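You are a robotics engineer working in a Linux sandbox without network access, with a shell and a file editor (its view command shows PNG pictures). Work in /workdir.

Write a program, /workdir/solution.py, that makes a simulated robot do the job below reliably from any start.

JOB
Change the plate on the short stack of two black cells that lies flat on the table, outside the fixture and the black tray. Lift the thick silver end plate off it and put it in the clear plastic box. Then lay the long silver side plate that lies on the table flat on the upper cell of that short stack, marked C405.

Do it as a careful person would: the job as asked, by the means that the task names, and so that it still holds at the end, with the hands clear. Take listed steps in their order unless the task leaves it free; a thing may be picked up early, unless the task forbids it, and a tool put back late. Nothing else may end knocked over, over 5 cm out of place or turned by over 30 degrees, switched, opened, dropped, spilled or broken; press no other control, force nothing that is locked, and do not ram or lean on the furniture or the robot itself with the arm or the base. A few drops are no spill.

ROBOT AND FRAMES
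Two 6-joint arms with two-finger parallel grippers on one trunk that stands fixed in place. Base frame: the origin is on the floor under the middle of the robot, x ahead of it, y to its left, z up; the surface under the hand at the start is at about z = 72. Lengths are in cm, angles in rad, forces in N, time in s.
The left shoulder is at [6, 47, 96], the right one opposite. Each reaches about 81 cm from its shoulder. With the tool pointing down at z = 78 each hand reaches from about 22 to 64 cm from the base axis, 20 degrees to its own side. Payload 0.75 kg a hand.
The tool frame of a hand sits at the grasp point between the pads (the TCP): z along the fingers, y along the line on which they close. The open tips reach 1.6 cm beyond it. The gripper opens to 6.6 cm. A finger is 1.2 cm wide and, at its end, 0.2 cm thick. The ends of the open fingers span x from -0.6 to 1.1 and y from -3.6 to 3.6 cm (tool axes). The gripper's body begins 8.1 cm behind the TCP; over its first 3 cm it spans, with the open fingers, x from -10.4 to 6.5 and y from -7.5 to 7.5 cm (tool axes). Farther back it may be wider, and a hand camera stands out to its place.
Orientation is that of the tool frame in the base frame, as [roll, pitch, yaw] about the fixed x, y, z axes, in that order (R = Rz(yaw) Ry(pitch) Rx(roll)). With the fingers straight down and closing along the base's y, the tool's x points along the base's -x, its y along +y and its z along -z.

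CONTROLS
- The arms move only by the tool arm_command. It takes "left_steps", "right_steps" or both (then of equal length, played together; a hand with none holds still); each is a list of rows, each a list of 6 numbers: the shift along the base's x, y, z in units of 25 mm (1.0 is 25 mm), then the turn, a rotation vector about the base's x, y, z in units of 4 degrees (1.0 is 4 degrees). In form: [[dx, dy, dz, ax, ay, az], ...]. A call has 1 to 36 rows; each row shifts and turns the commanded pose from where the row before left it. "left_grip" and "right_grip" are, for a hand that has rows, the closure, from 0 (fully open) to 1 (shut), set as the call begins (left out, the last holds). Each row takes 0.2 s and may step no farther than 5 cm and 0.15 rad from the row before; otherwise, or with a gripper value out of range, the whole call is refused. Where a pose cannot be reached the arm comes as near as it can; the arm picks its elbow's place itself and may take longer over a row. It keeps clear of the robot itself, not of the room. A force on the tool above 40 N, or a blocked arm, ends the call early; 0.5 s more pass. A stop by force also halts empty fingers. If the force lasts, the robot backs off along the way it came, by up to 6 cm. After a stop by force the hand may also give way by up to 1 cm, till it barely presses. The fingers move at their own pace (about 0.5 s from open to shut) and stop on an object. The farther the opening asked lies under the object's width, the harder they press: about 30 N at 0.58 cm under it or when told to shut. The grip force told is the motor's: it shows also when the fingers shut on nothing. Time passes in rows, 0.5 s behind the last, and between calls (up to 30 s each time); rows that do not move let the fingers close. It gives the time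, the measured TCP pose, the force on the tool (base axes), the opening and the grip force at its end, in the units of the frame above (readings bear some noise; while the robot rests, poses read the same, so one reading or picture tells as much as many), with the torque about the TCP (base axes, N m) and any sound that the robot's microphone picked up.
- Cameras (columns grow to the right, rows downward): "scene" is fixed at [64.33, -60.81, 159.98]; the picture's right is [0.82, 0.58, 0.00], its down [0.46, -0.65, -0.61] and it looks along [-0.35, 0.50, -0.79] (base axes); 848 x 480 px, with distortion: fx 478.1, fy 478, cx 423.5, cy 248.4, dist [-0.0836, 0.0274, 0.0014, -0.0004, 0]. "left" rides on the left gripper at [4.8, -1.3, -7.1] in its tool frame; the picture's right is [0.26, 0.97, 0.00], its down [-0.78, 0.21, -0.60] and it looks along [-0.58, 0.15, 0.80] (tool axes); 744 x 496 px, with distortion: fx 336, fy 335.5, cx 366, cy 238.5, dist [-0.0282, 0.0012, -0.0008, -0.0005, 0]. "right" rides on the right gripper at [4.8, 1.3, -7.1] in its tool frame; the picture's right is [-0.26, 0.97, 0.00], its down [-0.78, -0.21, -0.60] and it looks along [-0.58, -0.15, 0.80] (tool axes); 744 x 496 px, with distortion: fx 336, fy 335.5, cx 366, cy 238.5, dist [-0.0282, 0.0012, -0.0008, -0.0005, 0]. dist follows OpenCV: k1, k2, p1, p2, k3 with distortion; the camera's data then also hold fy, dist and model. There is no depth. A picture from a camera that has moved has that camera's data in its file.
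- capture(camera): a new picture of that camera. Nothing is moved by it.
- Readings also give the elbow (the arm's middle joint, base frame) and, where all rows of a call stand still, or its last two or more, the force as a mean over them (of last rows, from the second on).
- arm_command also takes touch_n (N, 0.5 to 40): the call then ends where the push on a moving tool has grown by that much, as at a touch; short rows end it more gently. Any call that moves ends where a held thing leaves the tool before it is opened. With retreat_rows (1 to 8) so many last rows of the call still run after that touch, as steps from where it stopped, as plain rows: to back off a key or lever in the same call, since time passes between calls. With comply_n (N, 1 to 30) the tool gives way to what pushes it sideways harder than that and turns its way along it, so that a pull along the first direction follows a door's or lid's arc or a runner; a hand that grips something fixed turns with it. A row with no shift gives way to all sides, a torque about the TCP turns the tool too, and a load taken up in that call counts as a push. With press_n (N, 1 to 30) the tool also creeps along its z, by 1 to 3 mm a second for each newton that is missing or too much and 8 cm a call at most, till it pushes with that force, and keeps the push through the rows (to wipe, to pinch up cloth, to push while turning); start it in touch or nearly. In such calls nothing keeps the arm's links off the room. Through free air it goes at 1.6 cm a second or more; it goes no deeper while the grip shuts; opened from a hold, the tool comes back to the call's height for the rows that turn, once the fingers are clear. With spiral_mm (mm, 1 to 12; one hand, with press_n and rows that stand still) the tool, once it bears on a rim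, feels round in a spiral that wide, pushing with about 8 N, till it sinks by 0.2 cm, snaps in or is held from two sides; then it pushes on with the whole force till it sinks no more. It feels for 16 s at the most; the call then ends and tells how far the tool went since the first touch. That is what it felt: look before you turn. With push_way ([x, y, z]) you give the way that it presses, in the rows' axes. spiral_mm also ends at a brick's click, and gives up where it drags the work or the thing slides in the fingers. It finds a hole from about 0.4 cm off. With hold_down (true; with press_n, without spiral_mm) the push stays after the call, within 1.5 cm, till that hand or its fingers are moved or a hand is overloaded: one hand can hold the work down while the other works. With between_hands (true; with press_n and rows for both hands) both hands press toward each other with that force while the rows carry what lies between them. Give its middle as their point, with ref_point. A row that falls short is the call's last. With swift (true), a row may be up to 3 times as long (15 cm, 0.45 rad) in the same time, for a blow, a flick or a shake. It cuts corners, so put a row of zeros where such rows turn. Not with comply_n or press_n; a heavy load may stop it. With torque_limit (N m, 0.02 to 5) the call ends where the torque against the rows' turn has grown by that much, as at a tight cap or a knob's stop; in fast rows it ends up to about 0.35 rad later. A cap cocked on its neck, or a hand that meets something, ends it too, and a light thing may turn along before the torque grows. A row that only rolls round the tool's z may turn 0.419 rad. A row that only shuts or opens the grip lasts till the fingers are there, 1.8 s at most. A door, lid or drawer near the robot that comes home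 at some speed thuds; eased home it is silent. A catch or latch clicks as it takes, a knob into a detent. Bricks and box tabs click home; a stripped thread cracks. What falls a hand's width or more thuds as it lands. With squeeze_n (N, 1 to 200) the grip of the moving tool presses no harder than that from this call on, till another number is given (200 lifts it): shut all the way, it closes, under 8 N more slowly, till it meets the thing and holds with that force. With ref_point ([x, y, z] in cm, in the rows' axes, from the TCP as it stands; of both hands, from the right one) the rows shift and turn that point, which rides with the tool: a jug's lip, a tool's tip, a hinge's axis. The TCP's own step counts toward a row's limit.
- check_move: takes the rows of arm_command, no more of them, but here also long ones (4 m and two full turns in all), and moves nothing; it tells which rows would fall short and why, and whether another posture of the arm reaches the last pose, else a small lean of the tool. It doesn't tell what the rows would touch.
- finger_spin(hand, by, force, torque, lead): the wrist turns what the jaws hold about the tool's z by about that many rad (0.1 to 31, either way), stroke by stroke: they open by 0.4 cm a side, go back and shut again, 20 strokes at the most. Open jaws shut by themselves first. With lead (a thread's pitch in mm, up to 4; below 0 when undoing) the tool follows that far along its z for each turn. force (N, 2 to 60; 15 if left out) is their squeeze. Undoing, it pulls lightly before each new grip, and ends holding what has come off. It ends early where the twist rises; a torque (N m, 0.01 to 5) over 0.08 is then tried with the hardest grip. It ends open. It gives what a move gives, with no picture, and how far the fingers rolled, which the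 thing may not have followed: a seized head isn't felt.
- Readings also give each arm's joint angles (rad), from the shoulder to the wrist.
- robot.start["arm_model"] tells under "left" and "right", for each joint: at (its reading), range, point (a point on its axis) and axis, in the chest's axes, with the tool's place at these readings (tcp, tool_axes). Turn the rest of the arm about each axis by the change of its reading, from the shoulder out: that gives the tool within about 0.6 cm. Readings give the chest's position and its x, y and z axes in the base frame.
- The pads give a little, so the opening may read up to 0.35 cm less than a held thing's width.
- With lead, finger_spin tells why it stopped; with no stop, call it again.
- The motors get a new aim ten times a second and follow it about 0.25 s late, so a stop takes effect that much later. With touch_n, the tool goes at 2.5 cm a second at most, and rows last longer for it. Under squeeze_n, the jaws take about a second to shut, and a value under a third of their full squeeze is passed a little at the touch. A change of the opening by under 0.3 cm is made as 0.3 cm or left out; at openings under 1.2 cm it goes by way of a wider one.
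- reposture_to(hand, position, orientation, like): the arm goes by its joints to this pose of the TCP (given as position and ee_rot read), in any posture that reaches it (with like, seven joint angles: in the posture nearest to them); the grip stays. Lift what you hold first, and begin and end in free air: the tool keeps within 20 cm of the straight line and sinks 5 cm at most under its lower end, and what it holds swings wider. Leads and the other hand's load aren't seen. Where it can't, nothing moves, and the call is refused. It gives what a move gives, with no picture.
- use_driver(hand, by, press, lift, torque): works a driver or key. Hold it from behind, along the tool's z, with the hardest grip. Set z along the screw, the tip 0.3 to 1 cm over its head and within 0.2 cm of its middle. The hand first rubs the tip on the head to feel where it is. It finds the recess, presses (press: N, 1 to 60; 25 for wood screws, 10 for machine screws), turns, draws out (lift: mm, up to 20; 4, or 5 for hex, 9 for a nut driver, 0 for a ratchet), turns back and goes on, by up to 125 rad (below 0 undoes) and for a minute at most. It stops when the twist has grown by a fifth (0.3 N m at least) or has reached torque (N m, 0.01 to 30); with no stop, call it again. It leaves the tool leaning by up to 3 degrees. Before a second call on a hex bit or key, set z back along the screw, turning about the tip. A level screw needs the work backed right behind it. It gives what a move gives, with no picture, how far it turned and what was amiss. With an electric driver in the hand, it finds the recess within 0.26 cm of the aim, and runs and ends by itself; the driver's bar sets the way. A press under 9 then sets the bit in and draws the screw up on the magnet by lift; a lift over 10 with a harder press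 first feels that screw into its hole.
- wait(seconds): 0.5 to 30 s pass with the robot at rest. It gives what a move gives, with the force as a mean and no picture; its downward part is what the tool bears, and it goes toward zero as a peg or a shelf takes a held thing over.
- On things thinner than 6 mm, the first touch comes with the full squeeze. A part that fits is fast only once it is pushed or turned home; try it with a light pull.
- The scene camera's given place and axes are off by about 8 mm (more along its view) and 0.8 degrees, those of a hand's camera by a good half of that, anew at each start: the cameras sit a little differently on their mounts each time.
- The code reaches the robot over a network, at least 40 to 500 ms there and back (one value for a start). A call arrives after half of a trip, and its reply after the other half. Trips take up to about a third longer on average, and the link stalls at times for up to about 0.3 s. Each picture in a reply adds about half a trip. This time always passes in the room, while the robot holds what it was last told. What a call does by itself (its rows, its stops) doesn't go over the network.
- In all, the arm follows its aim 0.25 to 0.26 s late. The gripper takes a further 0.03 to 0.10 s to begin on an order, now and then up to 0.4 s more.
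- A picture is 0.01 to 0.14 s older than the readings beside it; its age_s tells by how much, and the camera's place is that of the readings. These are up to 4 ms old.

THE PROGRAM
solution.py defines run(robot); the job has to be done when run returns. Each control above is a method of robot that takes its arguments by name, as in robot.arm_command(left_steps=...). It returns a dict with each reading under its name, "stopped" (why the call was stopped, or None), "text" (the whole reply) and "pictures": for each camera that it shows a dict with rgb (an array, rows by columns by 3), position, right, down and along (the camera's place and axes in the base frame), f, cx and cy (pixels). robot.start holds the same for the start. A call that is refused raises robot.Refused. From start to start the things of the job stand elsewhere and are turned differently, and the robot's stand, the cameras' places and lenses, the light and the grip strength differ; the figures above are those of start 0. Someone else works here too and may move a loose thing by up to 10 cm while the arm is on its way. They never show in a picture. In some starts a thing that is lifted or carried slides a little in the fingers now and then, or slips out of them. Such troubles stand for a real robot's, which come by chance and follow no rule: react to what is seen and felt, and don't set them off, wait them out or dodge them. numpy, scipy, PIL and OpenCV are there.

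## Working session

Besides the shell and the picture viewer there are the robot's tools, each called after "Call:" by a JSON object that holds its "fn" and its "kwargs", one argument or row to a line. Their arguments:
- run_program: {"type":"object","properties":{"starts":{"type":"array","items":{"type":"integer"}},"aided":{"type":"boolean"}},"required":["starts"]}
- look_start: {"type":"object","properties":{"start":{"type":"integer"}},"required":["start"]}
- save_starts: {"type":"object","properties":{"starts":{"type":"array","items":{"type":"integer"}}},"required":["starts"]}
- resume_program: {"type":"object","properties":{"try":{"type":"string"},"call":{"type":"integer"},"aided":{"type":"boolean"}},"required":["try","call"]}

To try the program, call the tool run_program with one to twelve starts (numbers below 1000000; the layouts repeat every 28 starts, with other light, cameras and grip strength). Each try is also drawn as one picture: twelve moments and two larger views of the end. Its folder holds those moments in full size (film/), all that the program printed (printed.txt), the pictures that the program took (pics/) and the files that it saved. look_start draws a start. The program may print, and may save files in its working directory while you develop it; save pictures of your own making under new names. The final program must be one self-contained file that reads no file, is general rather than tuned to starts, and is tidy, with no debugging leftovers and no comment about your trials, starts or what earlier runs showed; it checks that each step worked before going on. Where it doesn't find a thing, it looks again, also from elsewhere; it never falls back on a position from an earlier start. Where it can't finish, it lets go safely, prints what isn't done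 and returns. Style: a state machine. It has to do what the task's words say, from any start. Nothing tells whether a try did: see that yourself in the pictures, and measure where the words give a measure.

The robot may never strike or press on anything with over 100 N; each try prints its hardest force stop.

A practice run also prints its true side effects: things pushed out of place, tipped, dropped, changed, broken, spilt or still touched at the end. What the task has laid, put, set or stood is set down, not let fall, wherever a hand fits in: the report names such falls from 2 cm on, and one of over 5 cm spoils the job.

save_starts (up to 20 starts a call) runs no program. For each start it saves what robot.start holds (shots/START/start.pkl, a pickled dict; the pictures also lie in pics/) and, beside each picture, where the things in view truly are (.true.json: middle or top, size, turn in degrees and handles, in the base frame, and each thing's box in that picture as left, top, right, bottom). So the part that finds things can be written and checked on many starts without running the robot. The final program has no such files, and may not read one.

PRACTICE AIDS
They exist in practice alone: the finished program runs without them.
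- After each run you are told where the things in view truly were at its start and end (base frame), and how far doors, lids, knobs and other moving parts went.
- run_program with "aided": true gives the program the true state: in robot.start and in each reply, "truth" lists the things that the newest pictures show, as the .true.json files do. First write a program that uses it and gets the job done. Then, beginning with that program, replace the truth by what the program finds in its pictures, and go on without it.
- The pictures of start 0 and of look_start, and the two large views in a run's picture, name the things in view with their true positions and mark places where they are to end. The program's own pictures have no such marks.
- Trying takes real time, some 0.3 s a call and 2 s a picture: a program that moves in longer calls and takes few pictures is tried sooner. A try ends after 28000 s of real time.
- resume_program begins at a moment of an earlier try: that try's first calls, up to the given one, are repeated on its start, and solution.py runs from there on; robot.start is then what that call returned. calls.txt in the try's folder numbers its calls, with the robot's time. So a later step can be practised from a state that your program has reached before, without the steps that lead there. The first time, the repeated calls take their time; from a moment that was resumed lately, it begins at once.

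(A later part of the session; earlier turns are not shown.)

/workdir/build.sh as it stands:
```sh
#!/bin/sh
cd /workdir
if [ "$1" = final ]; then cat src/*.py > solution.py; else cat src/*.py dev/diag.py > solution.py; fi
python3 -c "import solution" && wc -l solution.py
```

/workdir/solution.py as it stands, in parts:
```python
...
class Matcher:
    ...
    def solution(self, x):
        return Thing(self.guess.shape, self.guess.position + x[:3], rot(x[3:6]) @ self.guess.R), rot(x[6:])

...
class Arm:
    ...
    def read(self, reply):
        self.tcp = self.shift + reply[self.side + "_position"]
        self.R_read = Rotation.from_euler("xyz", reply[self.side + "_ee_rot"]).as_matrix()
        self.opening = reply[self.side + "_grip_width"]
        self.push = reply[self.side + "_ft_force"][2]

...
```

Call:
{"fn": "run_program", "kwargs": {
  "starts": [152,155,160,162,163],
  "aided": true
}}

```text
start 152: the program ran to its end; ended at 542 s after 231 calls; force stops 0; side effects: none; picture: runs/055_start152/film.png
truly, at the start (base frame, cm): end plate middle [54.8, -3.0, 82.0], turned -90.0 degrees; reject box middle [34.9, -30.7, 80.1], turned -180.0 degrees; side plate middle [57.8, 30.0, 72.8], turned -159.0 degrees; battery cell middle [53.0, -2.8, 78.7], turned 0.0 degrees; battery cell middle [53.0, -2.8, 74.2], turned 0.0 degrees
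truly, at the end (base frame, cm): end plate middle [33.8, -30.6, 73.4], turned 0.0 degrees; reject box middle [34.9, -30.7, 80.1], turned -180.0 degrees; side plate middle [52.6, -2.9, 81.8], turned -1.0 degrees; battery cell middle [53.0, -2.8, 78.7], turned 0.0 degrees
truly, parts that move: red stop button slides from 0 (shut) to 8 (open) mm: 0 at the start, 0 to 0 on the way, 0 at the end; rear clamp switch turns from 0 (shut) to 90 (open) degrees: 0 at the start, 0 to 0 on the way, 0 at the end; tall yellow clamp slides from 0 (shut) to 20 (open) mm: 0 at the start, 0 to 0 on the way, 0 at the end; near black pusher slides from 0 (shut) to 20 (open) mm: 0 at the start, 0 to 0 on the way, 0 at the end; short yellow clamp slides from 0 (shut) to 20 (open) mm: 0 at the start, 0 to 0 on the way, 0 at the end; front clamp switch turns from 0 (shut) to 90 (open) degrees: 0 at the start, 0 to 0 on the way, 0 at the end; side clamp switch turns from 0 (shut) to 90 (open) degrees: 0 at the start, 0 to 0 on the way, 0 at the end; blue reset button slides from 0 (shut) to 4 (open) mm: -0 at the start, -0 to -0 on the way, -0 at the end
Setback: the fingers landed on something.
calls 231 pics 43 t 541.7 cpu 150 legs 7

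start 155: the program ran to its end; ended at 378 s after 202 calls; force stops 29, the hardest at 40 N; side effects: none; picture: runs/055_start155/film.png
truly, at the start (base frame, cm): end plate middle [54.8, -3.0, 82.0], turned -90.0 degrees; reject box middle [38.0, -25.0, 80.1], turned 0.0 degrees; side plate middle [42.7, 20.7, 72.8], turned -73.0 degrees; battery cell middle [53.0, -2.8, 78.7], turned 0.0 degrees; battery cell middle [53.0, -2.8, 74.2], turned 0.0 degrees
truly, at the end (base frame, cm): end plate middle [48.6, 10.5, 78.5], turned -70.0 degrees; reject box middle [38.0, -25.0, 80.1], turned 0.0 degrees; side plate middle [42.6, 20.8, 72.8], turned -73.0 degrees; battery cell middle [53.1, -3.0, 78.7], turned 0.0 degrees
truly, parts that move: red stop button slides from 0 (shut) to 8 (open) mm: 0 at the start, 0 to 0 on the way, 0 at the end; front clamp switch turns from 0 (shut) to 90 (open) degrees: 0 at the start, 0 to 0 on the way, 0 at the end; side clamp switch turns from 0 (shut) to 90 (open) degrees: 0 at the start, 0 to 0 on the way, 0 at the end; blue reset button slides from 0 (shut) to 4 (open) mm: -0 at the start, -0 to -0 on the way, -0 at the end; console power switch turns from 0 (shut) to 90 (open) degrees: 90 at the start, 90 to 90 on the way, 90 at the end; rear clamp switch turns from 0 (shut) to 90 (open) degrees: 0 at the start, 0 to 0 on the way, 0 at the end; tall yellow clamp slides from 0 (shut) to 20 (open) mm: 0 at the start, 0 to 0 on the way, 0 at the end; near black pusher slides from 0 (shut) to 20 (open) mm: 0 at the start, 0 to 0 on the way, 0 at the end
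ed its limit at 40 N (the readings
Setback: the end plate met something on the way down.
   STOP 178 stopped in row 3 (left hand): the force on the tool passed its limit at 40 N (the readings
   STOP 182 stopped in row 3 (left hand): the force on the tool passed its limit at 40 N (the readings
Setback: the end plate met something on the way down.
   STOP 188 stopped in row 3 (left hand): the force on the tool passed its limit at 40 N (the readings
   STOP 192 stopped in row 3 (left hand): the force on the tool passed its limit at 40 N (the readings
Setback: the end plate met something on the way down.
Not done: the end plate isn't in the box.
Not done: the side plate isn't laid on the stack.
calls 202 pics 25 t 377.4 cpu 50 legs 2

start 160: the program ran to its end; ended at 421 s after 213 calls; force stops 0; side effects: none; picture: runs/055_start160/film.png
truly, at the start (base frame, cm): end plate middle [54.8, -3.0, 82.0], turned -90.0 degrees; reject box middle [43.5, -25.9, 80.1], turned -1.0 degrees; side plate middle [46.6, 32.0, 72.8], turned -27.0 degrees; battery cell middle [53.0, -2.8, 78.7], turned 0.0 degrees; battery cell middle [53.0, -2.8, 74.2], turned 0.0 degrees
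truly, at the end (base frame, cm): end plate middle [42.5, -26.5, 73.4], turned 180.0 degrees; reject box middle [43.5, -25.9, 80.1], turned -1.0 degrees; side plate middle [53.1, -3.0, 81.8], turned -3.0 degrees; battery cell middle [53.0, -2.8, 78.7], turned 0.0 degrees
truly, parts that move: red stop button slides from 0 (shut) to 8 (open) mm: 0 at the start, 0 to 0 on the way, 0 at the end; tall yellow clamp slides from 0 (shut) to 20 (open) mm: 0 at the start, 0 to 0 on the way, 0 at the end; near black pusher slides from 0 (shut) to 20 (open) mm: 0 at the start, 0 to 0 on the way, 0 at the end; short yellow clamp slides from 0 (shut) to 20 (open) mm: 0 at the start, 0 to 0 on the way, 0 at the end; rear clamp switch turns from 0 (shut) to 90 (open) degrees: 0 at the start, 0 to 0 on the way, 0 at the end; front clamp switch turns from 0 (shut) to 90 (open) degrees: 0 at the start, 0 to 0 on the way, 0 at the end; side clamp switch turns from 0 (shut) to 90 (open) degrees: 0 at the start, 0 to 0 on the way, 0 at the end; blue reset button slides from 0 (shut) to 4 (open) mm: -0 at the start, -0 to -0 on the way, -0 at the end

calls 213 pics 37 t 420.9 cpu 113 legs 6

start 162: the program ran to its end; ended at 70 s after 23 calls; force stops 0; side effects: none; picture: runs/055_start162/film.png
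truly, at the start (base frame, cm): end plate middle [59.8, -8.0, 82.0], turned -90.0 degrees; reject box middle [42.4, -33.6, 80.1], turned -4.0 degrees; side plate middle [65.7, 16.3, 72.8], turned -1.0 degrees; battery cell middle [58.0, -7.8, 78.7], turned 0.0 degrees
truly, at the end (base frame, cm): end plate middle [59.8, -8.0, 82.0], turned -90.0 degrees; reject box middle [42.4, -33.6, 80.1], turned -4.0 degrees; side plate middle [65.7, 16.3, 72.8], turned -1.0 degrees; battery cell middle [58.0, -7.8, 78.7], turned 0.0 degrees
truly, parts that move: rear clamp switch turns from 0 (shut) to 90 (open) degrees: 0 at the start, 0 to 0 on the way, 0 at the end; red stop button slides from 0 (shut) to 8 (open) mm: 0 at the start, 0 to 0 on the way, 0 at the end; front clamp switch turns from 0 (shut) to 90 (open) degrees: 0 at the start, 0 to 0 on the way, 0 at the end; side clamp switch turns from 0 (shut) to 90 (open) degrees: 0 at the start, 0 to 0 on the way, 0 at the end; blue reset button slides from 0 (shut) to 4 (open) mm: -0 at the start, -0 to -0 on the way, -0 at the end
ay to move the end plate.
Setback: there is no safe way to move the end plate.
Setback: there is no safe way to move the end plate.
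Setback: there is no safe way to move the end plate.
Setback: there is no safe way to move the end plate.
Setback: there is no safe way to move the end plate.
Setback: there is no safe way to move the end plate.
Setback: there is no safe way to move the end plate.
Setback: there is no safe way to move the end plate.
Setback: there is no safe way to move the end plate.
Setback: there is no safe way to move the end plate.
Setback: there is no safe way to move the end plate.
Not done: the end plate isn't in the box.
Not done: the side plate isn't laid on the stack.
calls 23 pics 15 t 31.4 cpu 35 legs 0

start 163: the program ran to its end; ended at 1081 s after 345 calls; force stops 3, the hardest at 55 N; side effects: none; picture: runs/055_start163/film.png
truly, at the start (base frame, cm): end plate middle [54.8, -8.0, 82.0], turned -90.0 degrees; reject box middle [34.9, -35.0, 80.1], turned 177.0 degrees; side plate middle [35.9, 17.1, 72.8], turned -174.0 degrees; battery cell middle [53.0, -7.8, 78.7], turned 0.0 degrees; battery cell middle [53.0, -7.8, 74.2], turned 0.0 degrees
truly, at the end (base frame, cm): end plate middle [27.1, 10.8, 74.4], turned -179.0 degrees; reject box middle [34.9, -35.0, 80.1], turned 177.0 degrees; side plate middle [36.2, 16.2, 72.8], turned -173.0 degrees; battery cell middle [53.0, -7.8, 78.7], turned 0.0 degrees
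truly, parts that move: red stop button slides from 0 (shut) to 8 (open) mm: 0 at the start, 0 to 0 on the way, 0 at the end; console power switch turns from 0 (shut) to 90 (open) degrees: 90 at the start, 90 to 90 on the way, 90 at the end; rear clamp switch turns from 0 (shut) to 90 (open) degrees: 0 at the start, 0 to 0 on the way, 0 at the end; front clamp switch turns from 0 (shut) to 90 (open) degrees: 0 at the start, 0 to 0 on the way, 0 at the end; side clamp switch turns from 0 (shut) to 90 (open) degrees: 0 at the start, 0 to 0 on the way, 0 at the end; blue reset button slides from 0 (shut) to 4 (open) mm: -0 at the start, -0 to -0 on the way, -0 at the end; tall yellow clamp slides from 0 (shut) to 20 (open) mm: 0 at the start, 0 to 0 on the way, 0 at the end; short yellow clamp slides from 0 (shut) to 20 (open) mm: 0 at the start, 0 to 0 on the way, 0 at the end
eadings
Setback: the end plate isn't where it was.
Setback: the end plate isn't where it was.
Setback: the end plate isn't where it was.
Setback: the end plate isn't where it was.
Setback: the end plate isn't where it was.
Setback: the end plate isn't where it was.
Setback: the end plate isn't where it was.
Setback: the end plate isn't where it was.
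Setback: the end plate isn't where it was.
Setback: the end plate isn't where it was.
Setback: the end plate isn't where it was.
Setback: the fingers landed on something.
Setback: the end plate isn't where it was.
Setback: the end plate isn't where it was.
Not done: the end plate isn't in the box.
Not done: the side plate isn't laid on the stack.
calls 345 pics 104 t 1081.3 cpu 581 legs 4
```

```bash
cd /workdir; for s in 152 160; do echo == $s; sed -n '/STAGED/,$p' runs/055_start$s/diag.txt | head -48; done; echo == 163;  sed -n '/STAGED/,$p' runs/055_start163/diag.txt | head -90
```

```text
== 152
==== STAGED
[survey] call 61 t 136
    #12 end plate NONE q0.40
    #12 end plate NONE q0.40
    mount q0.82 [-0.18  0.36 -0.29]
    #13 end plate q0.54 s1.00 err [ 3.3 -2.2  1.7] -1 true tilt 8
    shift [ 2.7  1.5 -1.9] twist [ 3.  -2.8  4.3] 
    #13 end plate q0.39 s1.00 err [2.4 0.5 0.8] 1 true tilt 8
    #13 stack q0.67 s1.00 err [ 1.2  0.9 -0.5] -1
    #13 box q0.63 s1.00 err [1.5 1.2 0.4] -0
    #13 side plate q0.57 s0.69 err [ 1.6  0.8 -0.7] -0
[choose] call 68 t 154
    plan left c10.3 carry grip [-0.1  0. ] pick [46.2 28.7 72.5] [-129.   15.    0.] place [30.  -0.1 72.5] [-75.  15.   0.] reach [42.2 49.2]
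[approach] call 68 t 154
    #14 box q0.63 s1.00 err [1.5 1.2 0.4] -0
    #14 end plate q0.40 s1.00 err [1.6 0.9 0.1] 2 true tilt 8
    mount q0.82 [-0.25  0.37 -0.34]
    #15 end plate q0.57 s0.98 err [ 3.3 -0.9  0.1] -2 true tilt 8
    shift [ 0.5  3.5 -2. ] twist [-5.2 -3.8  0.2] 
[hover] call 72 t 172
    mount q0.79 [-0.23  0.34 -0.35]
    #16 end plate q0.51 s0.47 err [ 0.9  2.6 -1.1] 4 true tilt 8
    shift [ 1.   1.9 -0.9] twist [-5.6 -3.2  3.2] 
    mount q0.78 [-0.24  0.38 -0.22]
    #17 end plate q0.51 s0.52 err [1.4 0.9 0.1] 1 true tilt 8
    shift [ 1.   2.1 -1. ] twist [-5.6 -3.9  2.5] 
[grasp] call 79 t 189
    lowered: off [ 0.2 -0.1 -0. ] [ 0.  -0.1  0.1]
    shut 0.58
    #18 box q0.63 s1.00 err [1.6 1.2 0.4] -0
    #18 end plate q0.41 s0.71 err [ 1.1  1.  -0.4] 3 true tilt 8
    route ['[30.  -0.1 75. ] [-75.  15.   0.]'] 3 from [37.7 29.7 74. ] [-98.  15.   0.] R 36.9
[lift] call 88 t 202
[carry] call 90 t 208
[aim] call 92 t 212
    shift [ 1.2  2.1 -1. ] twist [-5.6 -3.9  2.5] 
    load q0.48 err [1.1 1.2 0.6] -1 true tilt 5
    #19 box q0.63 s1.00 err [1.5 1.2 0.4] -0
    route ['[30.  -0.1 75. ] [-73.  15.   0.]'] 2 from [31.9 -0.3 77.2] [-75.  14.   2.] R 52.4
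[set_down] call 93 t 212
    lowered: off [ 0.2 -0.3  0.2] [-0.1  0.8 -0.1]
[survey] call 102 t 227
    #20 end plate q0.41 s0.82 err [ 1.5  1.2 -0.7] -1
    #20 stack q0.64 s0.81 err [ 1.2  0.9 -0.4] -1
    #20 box q0.63 s1.00 err [1.6 1.2 0.5] -0
    #20 side plate q0.55 s1.00 err [ 1.5  0.9 -0.7] -0
[choose] call 105 t 234
    plan right c0.0 carry grip [-0.  0.] pick [31.3 -0.6 72.5] [105.   5.   0.] place [ 35.9 -29.5  72.9] [-0.  5.  0.] reach [52.2 33.9]
== 160
==== STAGED
[survey] call 68 t 136
    #12 end plate q0.43 s1.00 err [ 0.8 -2.2  1.2] 2 true tilt 9
    #12 stack q0.55 s1.00 err [ 0.7 -1.  -0.4] -0
    #12 box q0.66 s1.00 err [ 0.6 -1.3  0.7] 0
    #12 side plate q0.57 s0.65 err [ 0.7 -0.8 -0.9] -1
[choose] call 71 t 143
    plan left c14.6 carry grip [-0.  0.] pick [58.2 28.  72.5] [-35.  10.   0.] place [30.   4.  72.5] [-90.  10.   0.] reach [51.4 44.9]
[approach] call 71 t 143
    #13 box q0.66 s1.00 err [ 0.6 -1.3  0.7] 0
    #13 end plate q0.44 s1.00 err [ 0.8 -2.4  1.5] 3 true tilt 9
    mount q0.85 [-0.41  0.23 -0.14]
    #14 end plate q0.54 s0.97 err [-0.5 -3.8  0.9] -0 true tilt 9
    shift [ 1.8  0.7 -0.9] twist [ 8.6  0.5 -0.8] 
[hover] call 75 t 152
    mount q0.82 [-0.35  0.29 -0.08]
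    #15 end plate q0.53 s0.53 err [ 1.2  0.1 -0.1] 0 true tilt 9
    shift [ 1.3 -0.5 -0.9] twist [ 7.3 -1.4 -3. ] 
    mount q0.82 [-0.37  0.25 -0.1 ]
    #16 end plate q0.53 s0.48 err [ 0.7 -0.9  0.1] 3 true tilt 9
    shift [ 1.3 -0.6 -1.1] twist [ 7.5 -1.7 -2.4] 
[grasp] call 82 t 168
    lowered: off [ 0.1  0.1 -0. ] [-0.1  0.1  0.4]
    shut 0.55
    #17 box q0.66 s1.00 err [ 0.6 -1.3  0.7] 0
    #17 end plate q0.40 s0.59 err [ 0.6 -1.7  0.4] 2 true tilt 8
    route ['[30.  4. 75.] [-90.  10.   0.]'] 4 from [58.5 28.  74. ] [-34.  10.   0.] R 51.5
[lift] call 91 t 179
[carry] call 93 t 184
[aim] call 96 t 192
    shift [ 0.4 -1.1 -1.1] twist [ 7.5 -1.7 -2.4] 
    load q0.48 err [ 0.4 -0.7 -0. ] 1 true tilt 9
    #18 box q0.67 s1.00 err [ 0.6 -1.3  0.7] 0
    route ['[30.  4. 75.] [-88.  10.   0.]'] 2 from [29.3  7.6 80.5] [-90.  12.   0.] R 41.2
[set_down] call 97 t 192
    lowered: off [-0.  -0.1 -0.4] [0.3 0.3 0. ]
[survey] call 107 t 206
    #19 end plate q0.49 s1.00 err [ 0.7 -1.  -0.2] -0
    #19 stack q0.54 s1.00 err [ 0.7 -1.1 -0.4] -0
    #19 box q0.66 s1.00 err [ 0.6 -1.3  0.8] 0
    #19 side plate q0.56 s1.00 err [ 0.7 -0.7 -1. ] -0
[choose] call 110 t 212
    plan right c1.2 carry grip [0.1 0. ] pick [30.4  3.5 72.5] [89. 15.  0.] place [ 43.1 -26.9  72.9] [-1. 15.  0.] reach [51.9 38.2]
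[approach] call 110 t 212
    #20 box q0.67 s1.00 err [ 0.6 -1.3  0.8] 0
    #20 end plate q0.48 s0.81 err [ 0.5 -0.5 -0.9] -1
    mount q0.71 [ 0.01 -0.07  0.39]
    #21 end plate q0.53 s0.93 err [-0.5 -0.8 -0.4] 5
== 163
==== STAGED
[survey] call 91 t 202
    #18 end plate NONE q0.34
    #18 end plate NONE q0.34
    mount q0.76 [ 0.27 -0.35 -0.22]
    #19 end plate q0.63 s0.94 err [ 0.5  3.8 -0.6] 2 true tilt 12
    shift [ 0.9 -0.6  0.1] twist [-0.  11.6 -3.7] 
    #19 end plate NONE q0.34
    #19 stack q0.66 s1.00 err [-0.1 -1.4 -0.4] 0
    #19 box q0.51 s1.00 err [ 0.5 -0.4  1. ] 0
    #19 side plate q0.68 s0.46 err [-0.5 -1.8 -0.7] 1
[choose] call 98 t 216
    plan left c16.4 carry grip [-0.1  0. ] pick [27.2 15.3 72.5] [-178.   15.    0.] place [34.  -4.1 72.5] [-90.  15.   0.] reach [42.5 50.3]
[approach] call 98 t 216
    #20 box q0.51 s1.00 err [ 0.5 -0.4  1. ] 0
    #20 end plate NONE q0.29
    mount q0.66 [ 0.26 -0.33 -0.35]
    #21 end plate q0.43 s0.87 err [ 5.2  0.9 -1.3] -3 true tilt 12
    shift [ 0.9 -0.6  0.1] twist [-0.  11.6 -3.7] REJECTED
Setback: the end plate isn't where it was.
[recover] call 102 t 234
[survey] call 102 t 234
    #22 end plate NONE q0.35
    #22 end plate NONE q0.35
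    mount q0.78 [ 0.3  -0.4  -0.24]
    #23 end plate q0.63 s0.86 err [ 0.2  5.2 -1.2] 2 true tilt 12
    shift [ 0.9 -0.6  0.1] twist [-0.  11.6 -3.7] REJECTED
    mount q0.81 [ 0.32 -0.35 -0.22]
    #24 end plate q0.57 s0.97 err [ 0.7  4.5 -0.2] 1 true tilt 12
    shift [ 0.9 -0.6  0.2] twist [-0.7 13.1 -3.8] 
    #24 end plate NONE q0.35
    #24 stack q0.66 s1.00 err [-0.1 -1.4 -0.4] 0
    #24 box q0.51 s1.00 err [ 0.5 -0.4  1. ] 0
    #24 side plate q0.62 s0.50 err [-0.5 -1.9 -0.8] 1
[choose] call 112 t 265
    plan left c16.7 carry grip [-0.  0.] pick [27.4 16.  72.5] [1. 5. 0.] place [34.  -4.  72.5] [-90.   5.   0.] reach [33.9 52.8]
[approach] call 112 t 265
    #25 box q0.51 s1.00 err [ 0.6 -0.4  1.1] 0
    #25 end plate NONE q0.36
    mount q0.82 [ 0.29 -0.39 -0.27]
    #26 end plate NONE q0.59
Setback: the end plate isn't where it was.
[recover] call 116 t 280
[survey] call 116 t 280
    #27 end plate NONE q0.35
    #27 end plate NONE q0.35
    mount q0.80 [ 0.28 -0.38 -0.19]
    #28 end plate q0.62 s0.86 err [-1.6  5.7 -1.9] 2 true tilt 12
    shift [ 0.9 -0.6  0.2] twist [-0.7 13.1 -3.8] REJECTED
    mount q0.79 [ 0.31 -0.33 -0.21]
    #29 end plate q0.61 s0.92 err [1.  4.5 0.3] 1 true tilt 12
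    shift [ 0.9 -0.6 -0.2] twist [-2.5 12.4 -3.9] 
    #29 end plate NONE q0.35
    #29 stack q0.65 s1.00 err [-0.1 -1.4 -0.4] 0
    #29 box q0.51 s1.00 err [ 0.6 -0.4  1.1] 0
    #29 side plate q0.63 s0.49 err [-0.5 -1.8 -0.5] 1
[choose] call 125 t 308
    plan left c17.0 carry grip [-0.5  0. ] pick [27.3 16.  72.5] [-179.   30.    0.] place [34.  -4.5 72.5] [-90.  30.   0.] reach [46.5 47.3]
[approach] call 125 t 308
    #30 box q0.51 s1.00 err [ 0.5 -0.4  1. ] 0
    #30 end plate NONE q0.30
    mount q0.69 [ 0.24 -0.31 -0.38]
    #31 end plate q0.44 s0.86 err [ 5.2  1.1 -2. ] -3 true tilt 12
    shift [ 0.9 -0.6 -0.2] twist [-2.5 12.4 -3.9] REJECTED
Setback: the end plate isn't where it was.
[recover] call 129 t 326
[survey] call 129 t 326
    #32 end plate NONE q0.35
    #32 end plate NONE q0.35
    mount q0.78 [ 0.32 -0.37 -0.22]
    #33 end plate q0.61 s0.89 err [ 0.3  5.2 -1.4] 1 true tilt 12
    shift [ 0.9 -0.6 -0.2] twist [-2.5 12.4 -3.9] REJECTED
    mount q0.77 [ 0.28 -0.37 -0.18]
    #34 end plate q0.62 s0.64 err [-2.3  4.8 -1.9] 3 true tilt 12
    shift [ 0.9 -0.6 -0.2] twist [-2.5 12.4 -3.9] REJECTED
    mount q0.80 [ 0.29 -0.37 -0.2 ]
    #35 end plate q0.60 s0.95 err [ 0.8  4.2 -0. ] 1 true tilt 12
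    shift [ 0.9 -0.6 -0.3] twist [-1.8 11.7 -3.9] 
    #35 end plate NONE q0.35
    #35 stack q0.65 s1.00 err [-0.1 -1.4 -0.4] 0
    #35 box q0.51 s1.00 err [ 0.6 -0.4  1.1] 1
    #35 side plate q0.65 s0.47 err [-0.5 -1.8 -0.6] 1
[choose] call 142 t 368
    plan left c16.4 carry grip [-0.1  0. ] pick [27.5 15.7 72.5] [-179.   15.    0.] place [34.  -4.1 72.5] [-90.  15.   0.] reach [42.9 50.6]
[approach] call 142 t 368
    #36 box q0.51 s1.00 err [ 0.6 -0.2  1.2] 0
    #36 end plate NONE q0.29
    mount q0.65 [ 0.29 -0.33 -0.33]
    #37 end plate q0.45 s0.87 err [ 5.5  1.2 -2.1] -3 true tilt 12
    shift [ 0.9 -0.6 -0.3] twist [-1.8 11.7 -3.9] REJECTED
```

```bash
cd /workdir; grep -v STOP runs/055_start155/diag.txt | sed -n 28,70p
```

```text
    #7 box q0.46 s0.94 err [1.7 2.5 1.1] 1
    #7 side plate q0.56 s1.00 err [ 0.7  0.3 -0.7] 1
[choose] call 32 t 81
    plan left c0.5 carry grip [-0.6  0. ] pick [51.9 -1.  81.5] [-45.  35.   0.] place [49.6 11.1 74.1] [-67.  35.   0.] reach [54.9 47.1]
[approach] call 32 t 81
    #8 box q0.44 s0.52 err [1.7 2.6 1.3] 1
    #8 end plate q0.55 s0.96 err [ 0.8  0.3 -1. ] 1
    mount q0.77 [-0.04  0.51 -0.35]
    #9 end plate q0.60 s0.99 err [ 1.   1.6 -0.2] 1
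    shift [ 0.7 -0.2  0.4] twist [-1.4 -3.9  1.1] 
[hover] call 36 t 90
    mount q0.78 [ 0.12  0.54 -0.26]
    #10 end plate q0.59 s0.52 err [ 1.   1.1 -0.5] 1
    shift [ 0.6 -0.2  0.8] twist [-0.9 -3.9  1.1] 
[grasp] call 39 t 106
    lowered: off [ 0.  -0.2  0.1] [ 0.   0.4 -0.1]
    shut 0.58
    #11 box q0.46 s0.57 err [1.6 1.8 0.8] 1
    #11 end plate q0.57 s0.55 err [ 0.8  0.1 -1.1] 1
    route ['[49.6 11.1 76.7] [-67.  35.   0.]'] 3 from [48.   3.8 83.1] [-45.  35.   0.] R 49.5
[lift] call 47 t 120
[carry] call 51 t 131
[aim] call 53 t 135
    shift [0.7 0.3 0.8] twist [-0.9 -3.9  1.1] 
    load q0.55 err [0.8 0.9 1.3] 1 true tilt 4
    #12 box q0.47 s0.87 err [1.7 2.4 1.1] 1
    route ['[49.6 11.1 76.7] [-67.  35.   0.]'] 2 from [47.9 11.3 86.2] [-65.  37.  -2.] R 46.1
[set_down] call 54 t 135
    lowered: off [ 1.1 -0.4  4.7] [-0.4  2.5  1.3]
Setback: the end plate met something on the way down.
[recover] call 63 t 151
[aim] call 63 t 151
    load q0.34 err [0.8 1.  5.2] 1 true tilt 30
    #13 box q0.47 s0.91 err [1.7 2.3 1. ] 1
    route ['[49.6 11.1 76.7] [-67.  35.   0.]'] 2 from [49.6 11.5 83.9] [-66.  35.  -1.] R 47.4
[set_down] call 64 t 151
    lowered: off [ 1.  -0.5  4.6] [-0.4  2.3  1.6]
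Setback: the end plate met something on the way down.
[recover] call 73 t 167
[aim] call 73 t 167
    load q0.32 err [0.8 1.1 5.3] 1 true tilt 31
    #14 box q0.47 s0.91 err [1.7 2.4 1.1] 1
    route ['[49.6 11.1 76.7] [-67.  35.   0.]'] 2 from [49.5 11.4 83.9] [-66.  35.  -0.] R 47.3
```

```bash
cd /workdir; cp -r src src_v14; ./build.sh final; awk 'length>120' solution.py | wc -l; python3 - <<'E'
import ast,re,collections
s=open('/workdir/solution.py').read(); t=ast.parse(s)
names=[n.name for n in ast.walk(t) if isinstance(n,(ast.FunctionDef,ast.ClassDef))]
for n in t.body:
    if isinstance(n,ast.Assign):
        names+=[x.id for tg in n.targets for x in ast.walk(tg) if isinstance(x,ast.Name)]
    if isinstance(n,(ast.Import,ast.ImportFrom)): names+=[(a.asname or a.name) for a in n.names]
print('unused',[n for n in set(names) if len(re.findall(r'\b'+n+r'\b',s))<2])
print(re.findall(r'.*(?:open\(|truth|pickle|imwrite|start \d|trial).*',s))
E
cp solution.py dev/solution_056.py
```

```text
1544 solution.py
0
unused []
[]
```

Call:
{"fn": "run_program", "kwargs": {
  "starts": [164,165,166,167,168,169,170,171,172,173,174,175]
}}

```text
start 164: the program ran to its end; ended at 450 s after 169 calls; force stops 0; side effects: none; picture: runs/056_start164/film.png
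truly, at the start (base frame, cm): end plate middle [59.8, -3.0, 82.0], turned -90.0 degrees; reject box middle [43.8, -28.9, 80.1], turned 9.0 degrees; side plate middle [59.5, 23.1, 72.8], turned -56.0 degrees; battery cell middle [58.0, -2.8, 78.7], turned 0.0 degrees
truly, at the end (base frame, cm): end plate middle [42.9, -29.0, 73.4], turned -171.0 degrees; reject box middle [43.8, -28.9, 80.1], turned 9.0 degrees; side plate middle [58.2, -3.2, 81.8], turned -12.0 degrees; battery cell middle [58.0, -2.8, 78.7], turned 0.0 degrees
truly, parts that move: tall yellow clamp slides from 0 (shut) to 20 (open) mm: 0 at the start, 0 to 0 on the way, 0 at the end; short yellow clamp slides from 0 (shut) to 20 (open) mm: 0 at the start, 0 to 0 on the way, 0 at the end; near black pusher slides from 0 (shut) to 20 (open) mm: 0 at the start, 0 to 0 on the way, 0 at the end; red stop button slides from 0 (shut) to 8 (open) mm: 0 at the start, 0 to 0 on the way, 0 at the end; rear clamp switch turns from 0 (shut) to 90 (open) degrees: 0 at the start, 0 to 0 on the way, 0 at the end; front clamp switch turns from 0 (shut) to 90 (open) degrees: 0 at the start, 0 to 0 on the way, 0 at the end; side clamp switch turns from 0 (shut) to 90 (open) degrees: 0 at the start, 0 to 0 on the way, 0 at the end; blue reset button slides from 0 (shut) to 4 (open) mm: -0 at the start, -0 to -0 on the way, -0 at the end
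The end plate is in the box and the side plate lies on the stack.

start 165: the program ran to its end; ended at 366 s after 149 calls; force stops 1, the hardest at 40 N; side effects: none; picture: runs/056_start165/film.png
truly, at the start (base frame, cm): end plate middle [59.8, 2.0, 82.0], turned -90.0 degrees; reject box middle [45.1, -24.0, 80.1], turned -5.0 degrees; side plate middle [41.5, 26.4, 72.8], turned 35.0 degrees; battery cell middle [58.0, 2.2, 78.7], turned 0.0 degrees
truly, at the end (base frame, cm): end plate middle [44.3, -23.9, 73.4], turned 175.0 degrees; reject box middle [45.1, -24.0, 80.1], turned -5.0 degrees; side plate middle [58.0, 2.0, 81.8], turned 174.0 degrees; battery cell middle [58.0, 2.2, 78.7], turned 0.0 degrees
truly, parts that move: tall yellow clamp slides from 0 (shut) to 20 (open) mm: 0 at the start, 0 to 0 on the way, 0 at the end; short yellow clamp slides from 0 (shut) to 20 (open) mm: 0 at the start, 0 to 0 on the way, 0 at the end; near black pusher slides from 0 (shut) to 20 (open) mm: 0 at the start, 0 to 0 on the way, 0 at the end; red stop button slides from 0 (shut) to 8 (open) mm: 0 at the start, 0 to 0 on the way, 0 at the end; rear clamp switch turns from 0 (shut) to 90 (open) degrees: 0 at the start, 0 to 0 on the way, 0 at the end; front clamp switch turns from 0 (shut) to 90 (open) degrees: 0 at the start, 0 to 0 on the way, 0 at the end; side clamp switch turns from 0 (shut) to 90 (open) degrees: 0 at the start, 0 to 0 on the way, 0 at the end
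Setback: the part slipped out of the fingers.
Setback: the part slipped out of the fingers.
The end plate is in the box and the side plate lies on the stack.

start 166: the program ran to its end; ended at 193 s after 74 calls; force stops 0; side effects: none; picture: runs/056_start166/film.png
truly, at the start (base frame, cm): end plate middle [54.8, -8.0, 82.0], turned -90.0 degrees; reject box middle [38.0, -30.0, 80.1], turned 0.0 degrees; side plate middle [45.5, 13.3, 72.8], turned 13.0 degrees; battery cell middle [53.0, -7.8, 78.7], turned 0.0 degrees; battery cell middle [53.0, -7.8, 74.2], turned 0.0 degrees
truly, at the end (base frame, cm): end plate middle [38.1, -29.7, 73.4], turned -180.0 degrees; reject box middle [38.0, -30.0, 80.1], turned 0.0 degrees; side plate middle [53.2, -7.6, 81.8], turned -13.0 degrees; battery cell middle [53.0, -7.8, 78.7], turned 0.0 degrees
truly, parts that move: tall yellow clamp slides from 0 (shut) to 20 (open) mm: 0 at the start, 0 to 0 on the way, 0 at the end; short yellow clamp slides from 0 (shut) to 20 (open) mm: 0 at the start, 0 to 0 on the way, 0 at the end; near black pusher slides from 0 (shut) to 20 (open) mm: 0 at the start, 0 to 0 on the way, 0 at the end; red stop button slides from 0 (shut) to 8 (open) mm: 0 at the start, 0 to 0 on the way, 0 at the end; rear clamp switch turns from 0 (shut) to 90 (open) degrees: 0 at the start, 0 to 0 on the way, 0 at the end; front clamp switch turns from 0 (shut) to 90 (open) degrees: 0 at the start, 0 to 0 on the way, 0 at the end; side clamp switch turns from 0 (shut) to 90 (open) degrees: 0 at the start, 0 to 0 on the way, 0 at the end
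The end plate is in the box and the side plate lies on the stack.

start 167: the program ran to its end; ended at 256 s after 102 calls; force stops 0; side effects: none; picture: runs/056_start167/film.png
truly, at the start (base frame, cm): end plate middle [49.8, -3.0, 82.0], turned -90.0 degrees; reject box middle [34.9, -28.8, 80.1], turned 4.0 degrees; side plate middle [30.4, 33.6, 72.8], turned -82.0 degrees; battery cell middle [48.0, -2.8, 78.7], turned 0.0 degrees; battery cell middle [48.0, -2.8, 74.2], turned 0.0 degrees
truly, at the end (base frame, cm): end plate middle [34.9, -29.2, 73.4], turned -175.0 degrees; reject box middle [34.9, -28.8, 80.1], turned 4.0 degrees; side plate middle [48.0, -2.7, 81.8], turned 0.0 degrees; battery cell middle [48.0, -2.8, 78.7], turned 0.0 degrees
truly, parts that move: red stop button slides from 0 (shut) to 8 (open) mm: 0 at the start, 0 to 0 on the way, 0 at the end; rear clamp switch turns from 0 (shut) to 90 (open) degrees: 0 at the start, 0 to 0 on the way, 0 at the end; front clamp switch turns from 0 (shut) to 90 (open) degrees: 0 at the start, 0 to 0 on the way, 0 at the end; side clamp switch turns from 0 (shut) to 90 (open) degrees: 0 at the start, 0 to 0 on the way, 0 at the end; blue reset button slides from 0 (shut) to 4 (open) mm: -0 at the start, -0 to -0 on the way, -0 at the end; console power switch turns from 0 (shut) to 90 (open) degrees: 90 at the start, 90 to 90 on the way, 90 at the end; tall yellow clamp slides from 0 (shut) to 20 (open) mm: 0 at the start, 0 to 0 on the way, 0 at the end; short yellow clamp slides from 0 (shut) to 20 (open) mm: 0 at the start, 0 to 0 on the way, 0 at the end
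Setback: the side plate isn't under the hand.
The end plate is in the box and the side plate lies on the stack.

start 168: the program ran to its end; ended at 253 s after 89 calls; force stops 0; side effects: none; picture: runs/056_start168/film.png
truly, at the start (base frame, cm): end plate middle [54.7, -8.0, 82.0], turned -90.0 degrees; reject box middle [38.0, -30.0, 80.1], turned 0.0 degrees; side plate middle [34.0, 21.1, 72.8], turned 88.0 degrees; battery cell middle [53.0, -7.8, 78.7], turned 0.0 degrees; battery cell middle [53.0, -7.8, 74.2], turned 0.0 degrees
truly, at the end (base frame, cm): end plate middle [38.0, -30.1, 73.4], turned -179.0 degrees; reject box middle [38.0, -30.0, 80.1], turned 0.0 degrees; side plate middle [34.0, 21.1, 72.8], turned 88.0 degrees; battery cell middle [53.0, -7.8, 78.7], turned 0.0 degrees
truly, parts that move: tall yellow clamp slides from 0 (shut) to 20 (open) mm: 0 at the start, 0 to 0 on the way, 0 at the end; short yellow clamp slides from 0 (shut) to 20 (open) mm: 0 at the start, 0 to 0 on the way, 0 at the end; near black pusher slides from 0 (shut) to 20 (open) mm: 0 at the start, 0 to 0 on the way, 0 at the end; red stop button slides from 0 (shut) to 8 (open) mm: 0 at the start, 0 to 0 on the way, 0 at the end
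Setback: there is no safe way to move the side plate.
Setback: there is no safe way to move the side plate.
Setback: there is no safe way to move the side plate.
Setback: there is no safe way to move the side plate.
Setback: there is no safe way to move the side plate.
Setback: there is no safe way to move the side plate.
Setback: there is no safe way to move the side plate.
Setback: there is no safe way to move the side plate.
Setback: there is no safe way to move the side plate.
Setback: there is no safe way to move the side plate.
Setback: there is no safe way to move the side plate.
Setback: there is no safe way to move the side plate.
Setback: there is no safe way to move the side plate.
Setback: there is no safe way to move the side plate.
Not done: the side plate isn't laid on the stack.

start 169: the program ran to its end; ended at 400 s after 163 calls; force stops 0; side effects: none; picture: runs/056_start169/film.png
truly, at the start (base frame, cm): end plate middle [59.8, -3.0, 82.0], turned -90.0 degrees; reject box middle [38.5, -29.2, 80.1], turned -8.0 degrees; side plate middle [50.8, 22.9, 72.8], turned 130.0 degrees; battery cell middle [58.0, -2.8, 78.7], turned 0.0 degrees; battery cell middle [58.0, -2.8, 74.2], turned 0.0 degrees
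truly, at the end (base frame, cm): end plate middle [39.1, -29.3, 73.4], turned 172.0 degrees; reject box middle [38.5, -29.2, 80.1], turned -8.0 degrees; side plate middle [58.0, -2.8, 81.8], turned 4.0 degrees; battery cell middle [58.0, -2.8, 78.7], turned 0.0 degrees
truly, parts that move: red stop button slides from 0 (shut) to 8 (open) mm: 0 at the start, 0 to 0 on the way, 0 at the end; rear clamp switch turns from 0 (shut) to 90 (open) degrees: 0 at the start, 0 to 0 on the way, 0 at the end; front clamp switch turns from 0 (shut) to 90 (open) degrees: 0 at the start, 0 to 0 on the way, 0 at the end; side clamp switch turns from 0 (shut) to 90 (open) degrees: 0 at the start, 0 to 0 on the way, 0 at the end; console power switch turns from 0 (shut) to 90 (open) degrees: 90 at the start, 90 to 90 on the way, 90 at the end; tall yellow clamp slides from 0 (shut) to 20 (open) mm: 0 at the start, 0 to 0 on the way, 0 at the end; short yellow clamp slides from 0 (shut) to 20 (open) mm: 0 at the start, 0 to 0 on the way, 0 at the end; near black pusher slides from 0 (shut) to 20 (open) mm: 0 at the start, 0 to 0 on the way, 0 at the end
Setback: the fingers missed the side plate.
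The end plate is in the box and the side plate lies on the stack.

start 170: the program ran to its end; ended at 288 s after 105 calls; force stops 0; side effects: none; picture: runs/056_start170/film.png
truly, at the start (base frame, cm): end plate middle [59.8, -3.0, 82.0], turned -90.0 degrees; reject box middle [43.0, -25.0, 80.1], turned 0.0 degrees; side plate middle [49.6, 14.7, 72.8], turned 21.0 degrees; battery cell middle [58.0, -2.8, 78.7], turned 0.0 degrees; battery cell middle [58.0, -2.8, 74.2], turned 0.0 degrees
truly, at the end (base frame, cm): end plate middle [46.0, -25.9, 73.4], turned 180.0 degrees; reject box middle [43.0, -25.0, 80.1], turned 0.0 degrees; side plate middle [57.8, -2.7, 81.8], turned -8.0 degrees; battery cell middle [58.0, -2.8, 78.7], turned 0.0 degrees
truly, parts that move: side clamp switch turns from 0 (shut) to 90 (open) degrees: 0 at the start, 0 to 0 on the way, 0 at the end; blue reset button slides from 0 (shut) to 4 (open) mm: -0 at the start, -0 to -0 on the way, -0 at the end; console power switch turns from 0 (shut) to 90 (open) degrees: 90 at the start, 90 to 90 on the way, 90 at the end; red stop button slides from 0 (shut) to 8 (open) mm: 0 at the start, 0 to 0 on the way, 0 at the end; rear clamp switch turns from 0 (shut) to 90 (open) degrees: 0 at the start, 0 to 0 on the way, 0 at the end; front clamp switch turns from 0 (shut) to 90 (open) degrees: 0 at the start, 0 to 0 on the way, 0 at the end; tall yellow clamp slides from 0 (shut) to 20 (open) mm: 0 at the start, 0 to 0 on the way, 0 at the end; short yellow clamp slides from 0 (shut) to 20 (open) mm: 0 at the start, 0 to 0 on the way, 0 at the end
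The end plate is in the box and the side plate lies on the stack.

start 171: the program ran to its end; ended at 375 s after 168 calls; force stops 0; side effects: none; picture: runs/056_start171/film.png
truly, at the start (base frame, cm): end plate middle [59.8, 2.0, 82.0], turned -90.0 degrees; reject box middle [43.0, -20.0, 80.1], turned 0.0 degrees; side plate middle [51.3, 34.5, 72.8], turned 178.0 degrees; battery cell middle [58.0, 2.2, 78.7], turned 0.0 degrees; battery cell middle [58.0, 2.2, 74.2], turned 0.0 degrees
truly, at the end (base frame, cm): end plate middle [43.7, -20.2, 73.4], turned -177.0 degrees; reject box middle [43.0, -20.0, 80.1], turned 0.0 degrees; side plate middle [58.6, 1.4, 81.8], turned -3.0 degrees; battery cell middle [58.0, 2.2, 78.7], turned 0.0 degrees
truly, parts that move: red stop button slides from 0 (shut) to 8 (open) mm: 0 at the start, 0 to 0 on the way, 0 at the end; rear clamp switch turns from 0 (shut) to 90 (open) degrees: 0 at the start, 0 to 0 on the way, 0 at the end; tall yellow clamp slides from 0 (shut) to 20 (open) mm: 0 at the start, 0 to 0 on the way, 0 at the end; short yellow clamp slides from 0 (shut) to 20 (open) mm: 0 at the start, 0 to 0 on the way, 0 at the end; near black pusher slides from 0 (shut) to 20 (open) mm: 0 at the start, 0 to 0 on the way, 0 at the end; front clamp switch turns from 0 (shut) to 90 (open) degrees: 0 at the start, 0 to 0 on the way, 0 at the end; side clamp switch turns from 0 (shut) to 90 (open) degrees: 0 at the start, 0 to 0 on the way, 0 at the end; blue reset button slides from 0 (shut) to 4 (open) mm: -0 at the start, -0 to -0 on the way, -0 at the end
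The end plate is in the box and the side plate lies on the stack.

start 172: the program ran to its end; ended at 316 s after 124 calls; force stops 1, the hardest at 40 N; side effects: end plate was dropped, not set down; end plate was let fall 25 cm into its place; picture: runs/056_start172/film.png
truly, at the start (base frame, cm): end plate middle [54.8, -3.0, 82.0], turned -90.0 degrees; reject box middle [38.0, -25.0, 80.1], turned 0.0 degrees; side plate middle [54.1, 15.3, 72.8], turned 3.0 degrees; battery cell middle [53.0, -2.8, 78.7], turned 0.0 degrees; battery cell middle [53.0, -2.8, 74.2], turned 0.0 degrees
truly, at the end (base frame, cm): end plate middle [38.1, -25.9, 73.4], turned -179.0 degrees; reject box middle [38.0, -25.0, 80.1], turned 0.0 degrees; side plate middle [53.2, -3.2, 81.8], turned -5.0 degrees; battery cell middle [53.0, -2.8, 78.7], turned 0.0 degrees
truly, parts that move: blue reset button slides from 0 (shut) to 4 (open) mm: -0 at the start, -0 to -0 on the way, -0 at the end; console power switch turns from 0 (shut) to 90 (open) degrees: 90 at the start, 90 to 90 on the way, 90 at the end; red stop button slides from 0 (shut) to 8 (open) mm: 0 at the start, 0 to 0 on the way, 0 at the end; rear clamp switch turns from 0 (shut) to 90 (open) degrees: 0 at the start, 0 to 0 on the way, 0 at the end; front clamp switch turns from 0 (shut) to 90 (open) degrees: 0 at the start, 0 to 0 on the way, 0 at the end; tall yellow clamp slides from 0 (shut) to 20 (open) mm: 0 at the start, 0 to 0 on the way, 0 at the end; short yellow clamp slides from 0 (shut) to 20 (open) mm: 0 at the start, 0 to 0 on the way, 0 at the end; near black pusher slides from 0 (shut) to 20 (open) mm: 0 at the start, 0 to 0 on the way, 0 at the end
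Setback: the part slipped out of the fingers.
Setback: the part slipped out of the fingers.
The end plate is in the box and the side plate lies on the stack.
Not done as asked: the end plate slipped and fell into its place instead of being set down.

start 173: the program ran to its end; ended at 484 s after 171 calls; force stops 0; side effects: none; picture: runs/056_start173/film.png
truly, at the start (base frame, cm): end plate middle [59.8, -3.0, 82.0], turned -90.0 degrees; reject box middle [34.8, -26.6, 80.1], turned -89.0 degrees; side plate middle [37.8, 24.3, 72.8], turned -103.0 degrees; battery cell middle [58.0, -2.8, 78.7], turned 0.0 degrees
truly, at the end (base frame, cm): end plate middle [34.6, -27.2, 73.4], turned -89.0 degrees; reject box middle [34.8, -26.6, 80.1], turned -89.0 degrees; side plate middle [57.5, -2.4, 81.8], turned -9.0 degrees; battery cell middle [58.0, -2.8, 78.7], turned 0.0 degrees
truly, parts that move: red stop button slides from 0 (shut) to 8 (open) mm: 0 at the start, 0 to 0 on the way, 0 at the end; rear clamp switch turns from 0 (shut) to 90 (open) degrees: 0 at the start, 0 to 0 on the way, 0 at the end; front clamp switch turns from 0 (shut) to 90 (open) degrees: 0 at the start, 0 to 0 on the way, 0 at the end; side clamp switch turns from 0 (shut) to 90 (open) degrees: 0 at the start, 0 to 0 on the way, 0 at the end; console power switch turns from 0 (shut) to 90 (open) degrees: 90 at the start, 90 to 90 on the way, 90 at the end; tall yellow clamp slides from 0 (shut) to 20 (open) mm: 0 at the start, 0 to 0 on the way, 0 at the end; short yellow clamp slides from 0 (shut) to 20 (open) mm: 0 at the start, 0 to 0 on the way, 0 at the end; near black pusher slides from 0 (shut) to 20 (open) mm: 0 at the start, 0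 to 0 on the way, 0 at the end
Setback: the part slipped out of the fingers.
The end plate is in the box and the side plate lies on the stack.

start 174: the program ran to its end; ended at 472 s after 168 calls; force stops 0; side effects: none; picture: runs/056_start174/film.png
truly, at the start (base frame, cm): end plate middle [59.8, -8.0, 82.0], turned -90.0 degrees; reject box middle [43.0, -30.0, 80.1], turned 0.0 degrees; side plate middle [39.1, 17.2, 72.8], turned -122.0 degrees; battery cell middle [58.0, -7.8, 78.7], turned 0.0 degrees; battery cell middle [58.0, -7.8, 74.2], turned 0.0 degrees
truly, at the end (base frame, cm): end plate middle [41.7, -30.0, 73.4], turned -180.0 degrees; reject box middle [42.4, -30.6, 80.1], turned 0.0 degrees; side plate middle [58.3, -8.9, 81.8], turned -170.0 degrees; battery cell middle [58.0, -7.8, 78.7], turned 0.0 degrees
truly, parts that move: blue reset button slides from 0 (shut) to 4 (open) mm: -0 at the start, -0 to -0 on the way, -0 at the end; console power switch turns from 0 (shut) to 90 (open) degrees: 90 at the start, 90 to 90 on the way, 90 at the end; red stop button slides from 0 (shut) to 8 (open) mm: 0 at the start, 0 to 0 on the way, 0 at the end; rear clamp switch turns from 0 (shut) to 90 (open) degrees: 0 at the start, 0 to 0 on the way, 0 at the end; front clamp switch turns from 0 (shut) to 90 (open) degrees: 0 at the start, 0 to 0 on the way, 0 at the end; side clamp switch turns from 0 (shut) to 90 (open) degrees: 0 at the start, 0 to 0 on the way, 0 at the end; tall yellow clamp slides from 0 (shut) to 20 (open) mm: 0 at the start, 0 to 0 on the way, 0 at the end; short yellow clamp slides from 0 (shut) to 20 (open) mm: 0 at the start, 0 to 0 on the way, 0 at the end
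Setback: the fingers landed on something.
Setback: the part slipped out of the fingers.
The end plate is in the box and the side plate lies on the stack.

start 175: the program ran to its end; ended at 354 s after 140 calls; force stops 1, the hardest at 40 N; side effects: none; picture: runs/056_start175/film.png
truly, at the start (base frame, cm): end plate middle [54.8, -8.0, 82.0], turned -90.0 degrees; reject box middle [38.0, -30.0, 80.1], turned 0.0 degrees; side plate middle [37.3, 14.3, 72.8], turned 127.0 degrees; battery cell middle [53.0, -7.8, 78.7], turned 0.0 degrees; battery cell middle [53.0, -7.8, 74.2], turned 0.0 degrees
truly, at the end (base frame, cm): end plate middle [40.7, -31.7, 73.4], turned 178.0 degrees; reject box middle [38.0, -30.0, 80.1], turned 0.0 degrees; side plate middle [52.8, -9.7, 81.8], turned 2.0 degrees; battery cell middle [53.0, -7.8, 78.7], turned 0.0 degrees
truly, parts that move: red stop button slides from 0 (shut) to 8 (open) mm: 0 at the start, 0 to 0 on the way, 0 at the end; console power switch turns from 0 (shut) to 90 (open) degrees: 90 at the start, 90 to 90 on the way, 90 at the end; rear clamp switch turns from 0 (shut) to 90 (open) degrees: 0 at the start, 0 to 0 on the way, 0 at the end; front clamp switch turns from 0 (shut) to 90 (open) degrees: 0 at the start, 0 to 0 on the way, 0 at the end; side clamp switch turns from 0 (shut) to 90 (open) degrees: 0 at the start, 0 to 0 on the way, 0 at the end; blue reset button slides from 0 (shut) to 4 (open) mm: -0 at the start, -0 to -0 on the way, -0 at the end; tall yellow clamp slides from 0 (shut) to 20 (open) mm: 0 at the start, 0 to 0 on the way, 0 at the end; short yellow clamp slides from 0 (shut) to 20 (open) mm: 0 at the start, 0 to 0 on the way, 0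 at the end
Setback: the end plate met something on the way down.
Setback: the side plate isn't under the hand.
The end plate is in the box and the side plate lies on the stack.
```

```bash
cd /workdir; ./build.sh; ls runs/056_start168/pics | grep png | tr '\n' ' '; cat runs/056_start168/printed.txt | head -5
```

```text
1626 solution.py
000_left.png 000_right.png 000_scene.png 006_scene.png 010_right.png 014_right.png 018_right.png 022_scene.png 023_right.png 027_right.png 039_scene.png 048_scene.png 052_right.png 057_scene.png 058_right.png 062_right.png 071_scene.png 077_scene.png 093_scene.png 094_scene.png 095_scene.png 096_scene.png 097_scene.png 098_scene.png 099_scene.png 100_scene.png 101_scene.png 102_scene.png 103_scene.png 104_scene.png 105_scene.png 106_scene.png Setback: there is no safe way to move the side plate.
Setback: there is no safe way to move the side plate.
Setback: there is no safe way to move the side plate.
Setback: there is no safe way to move the side plate.
Setback: there is no safe way to move the side plate.
```

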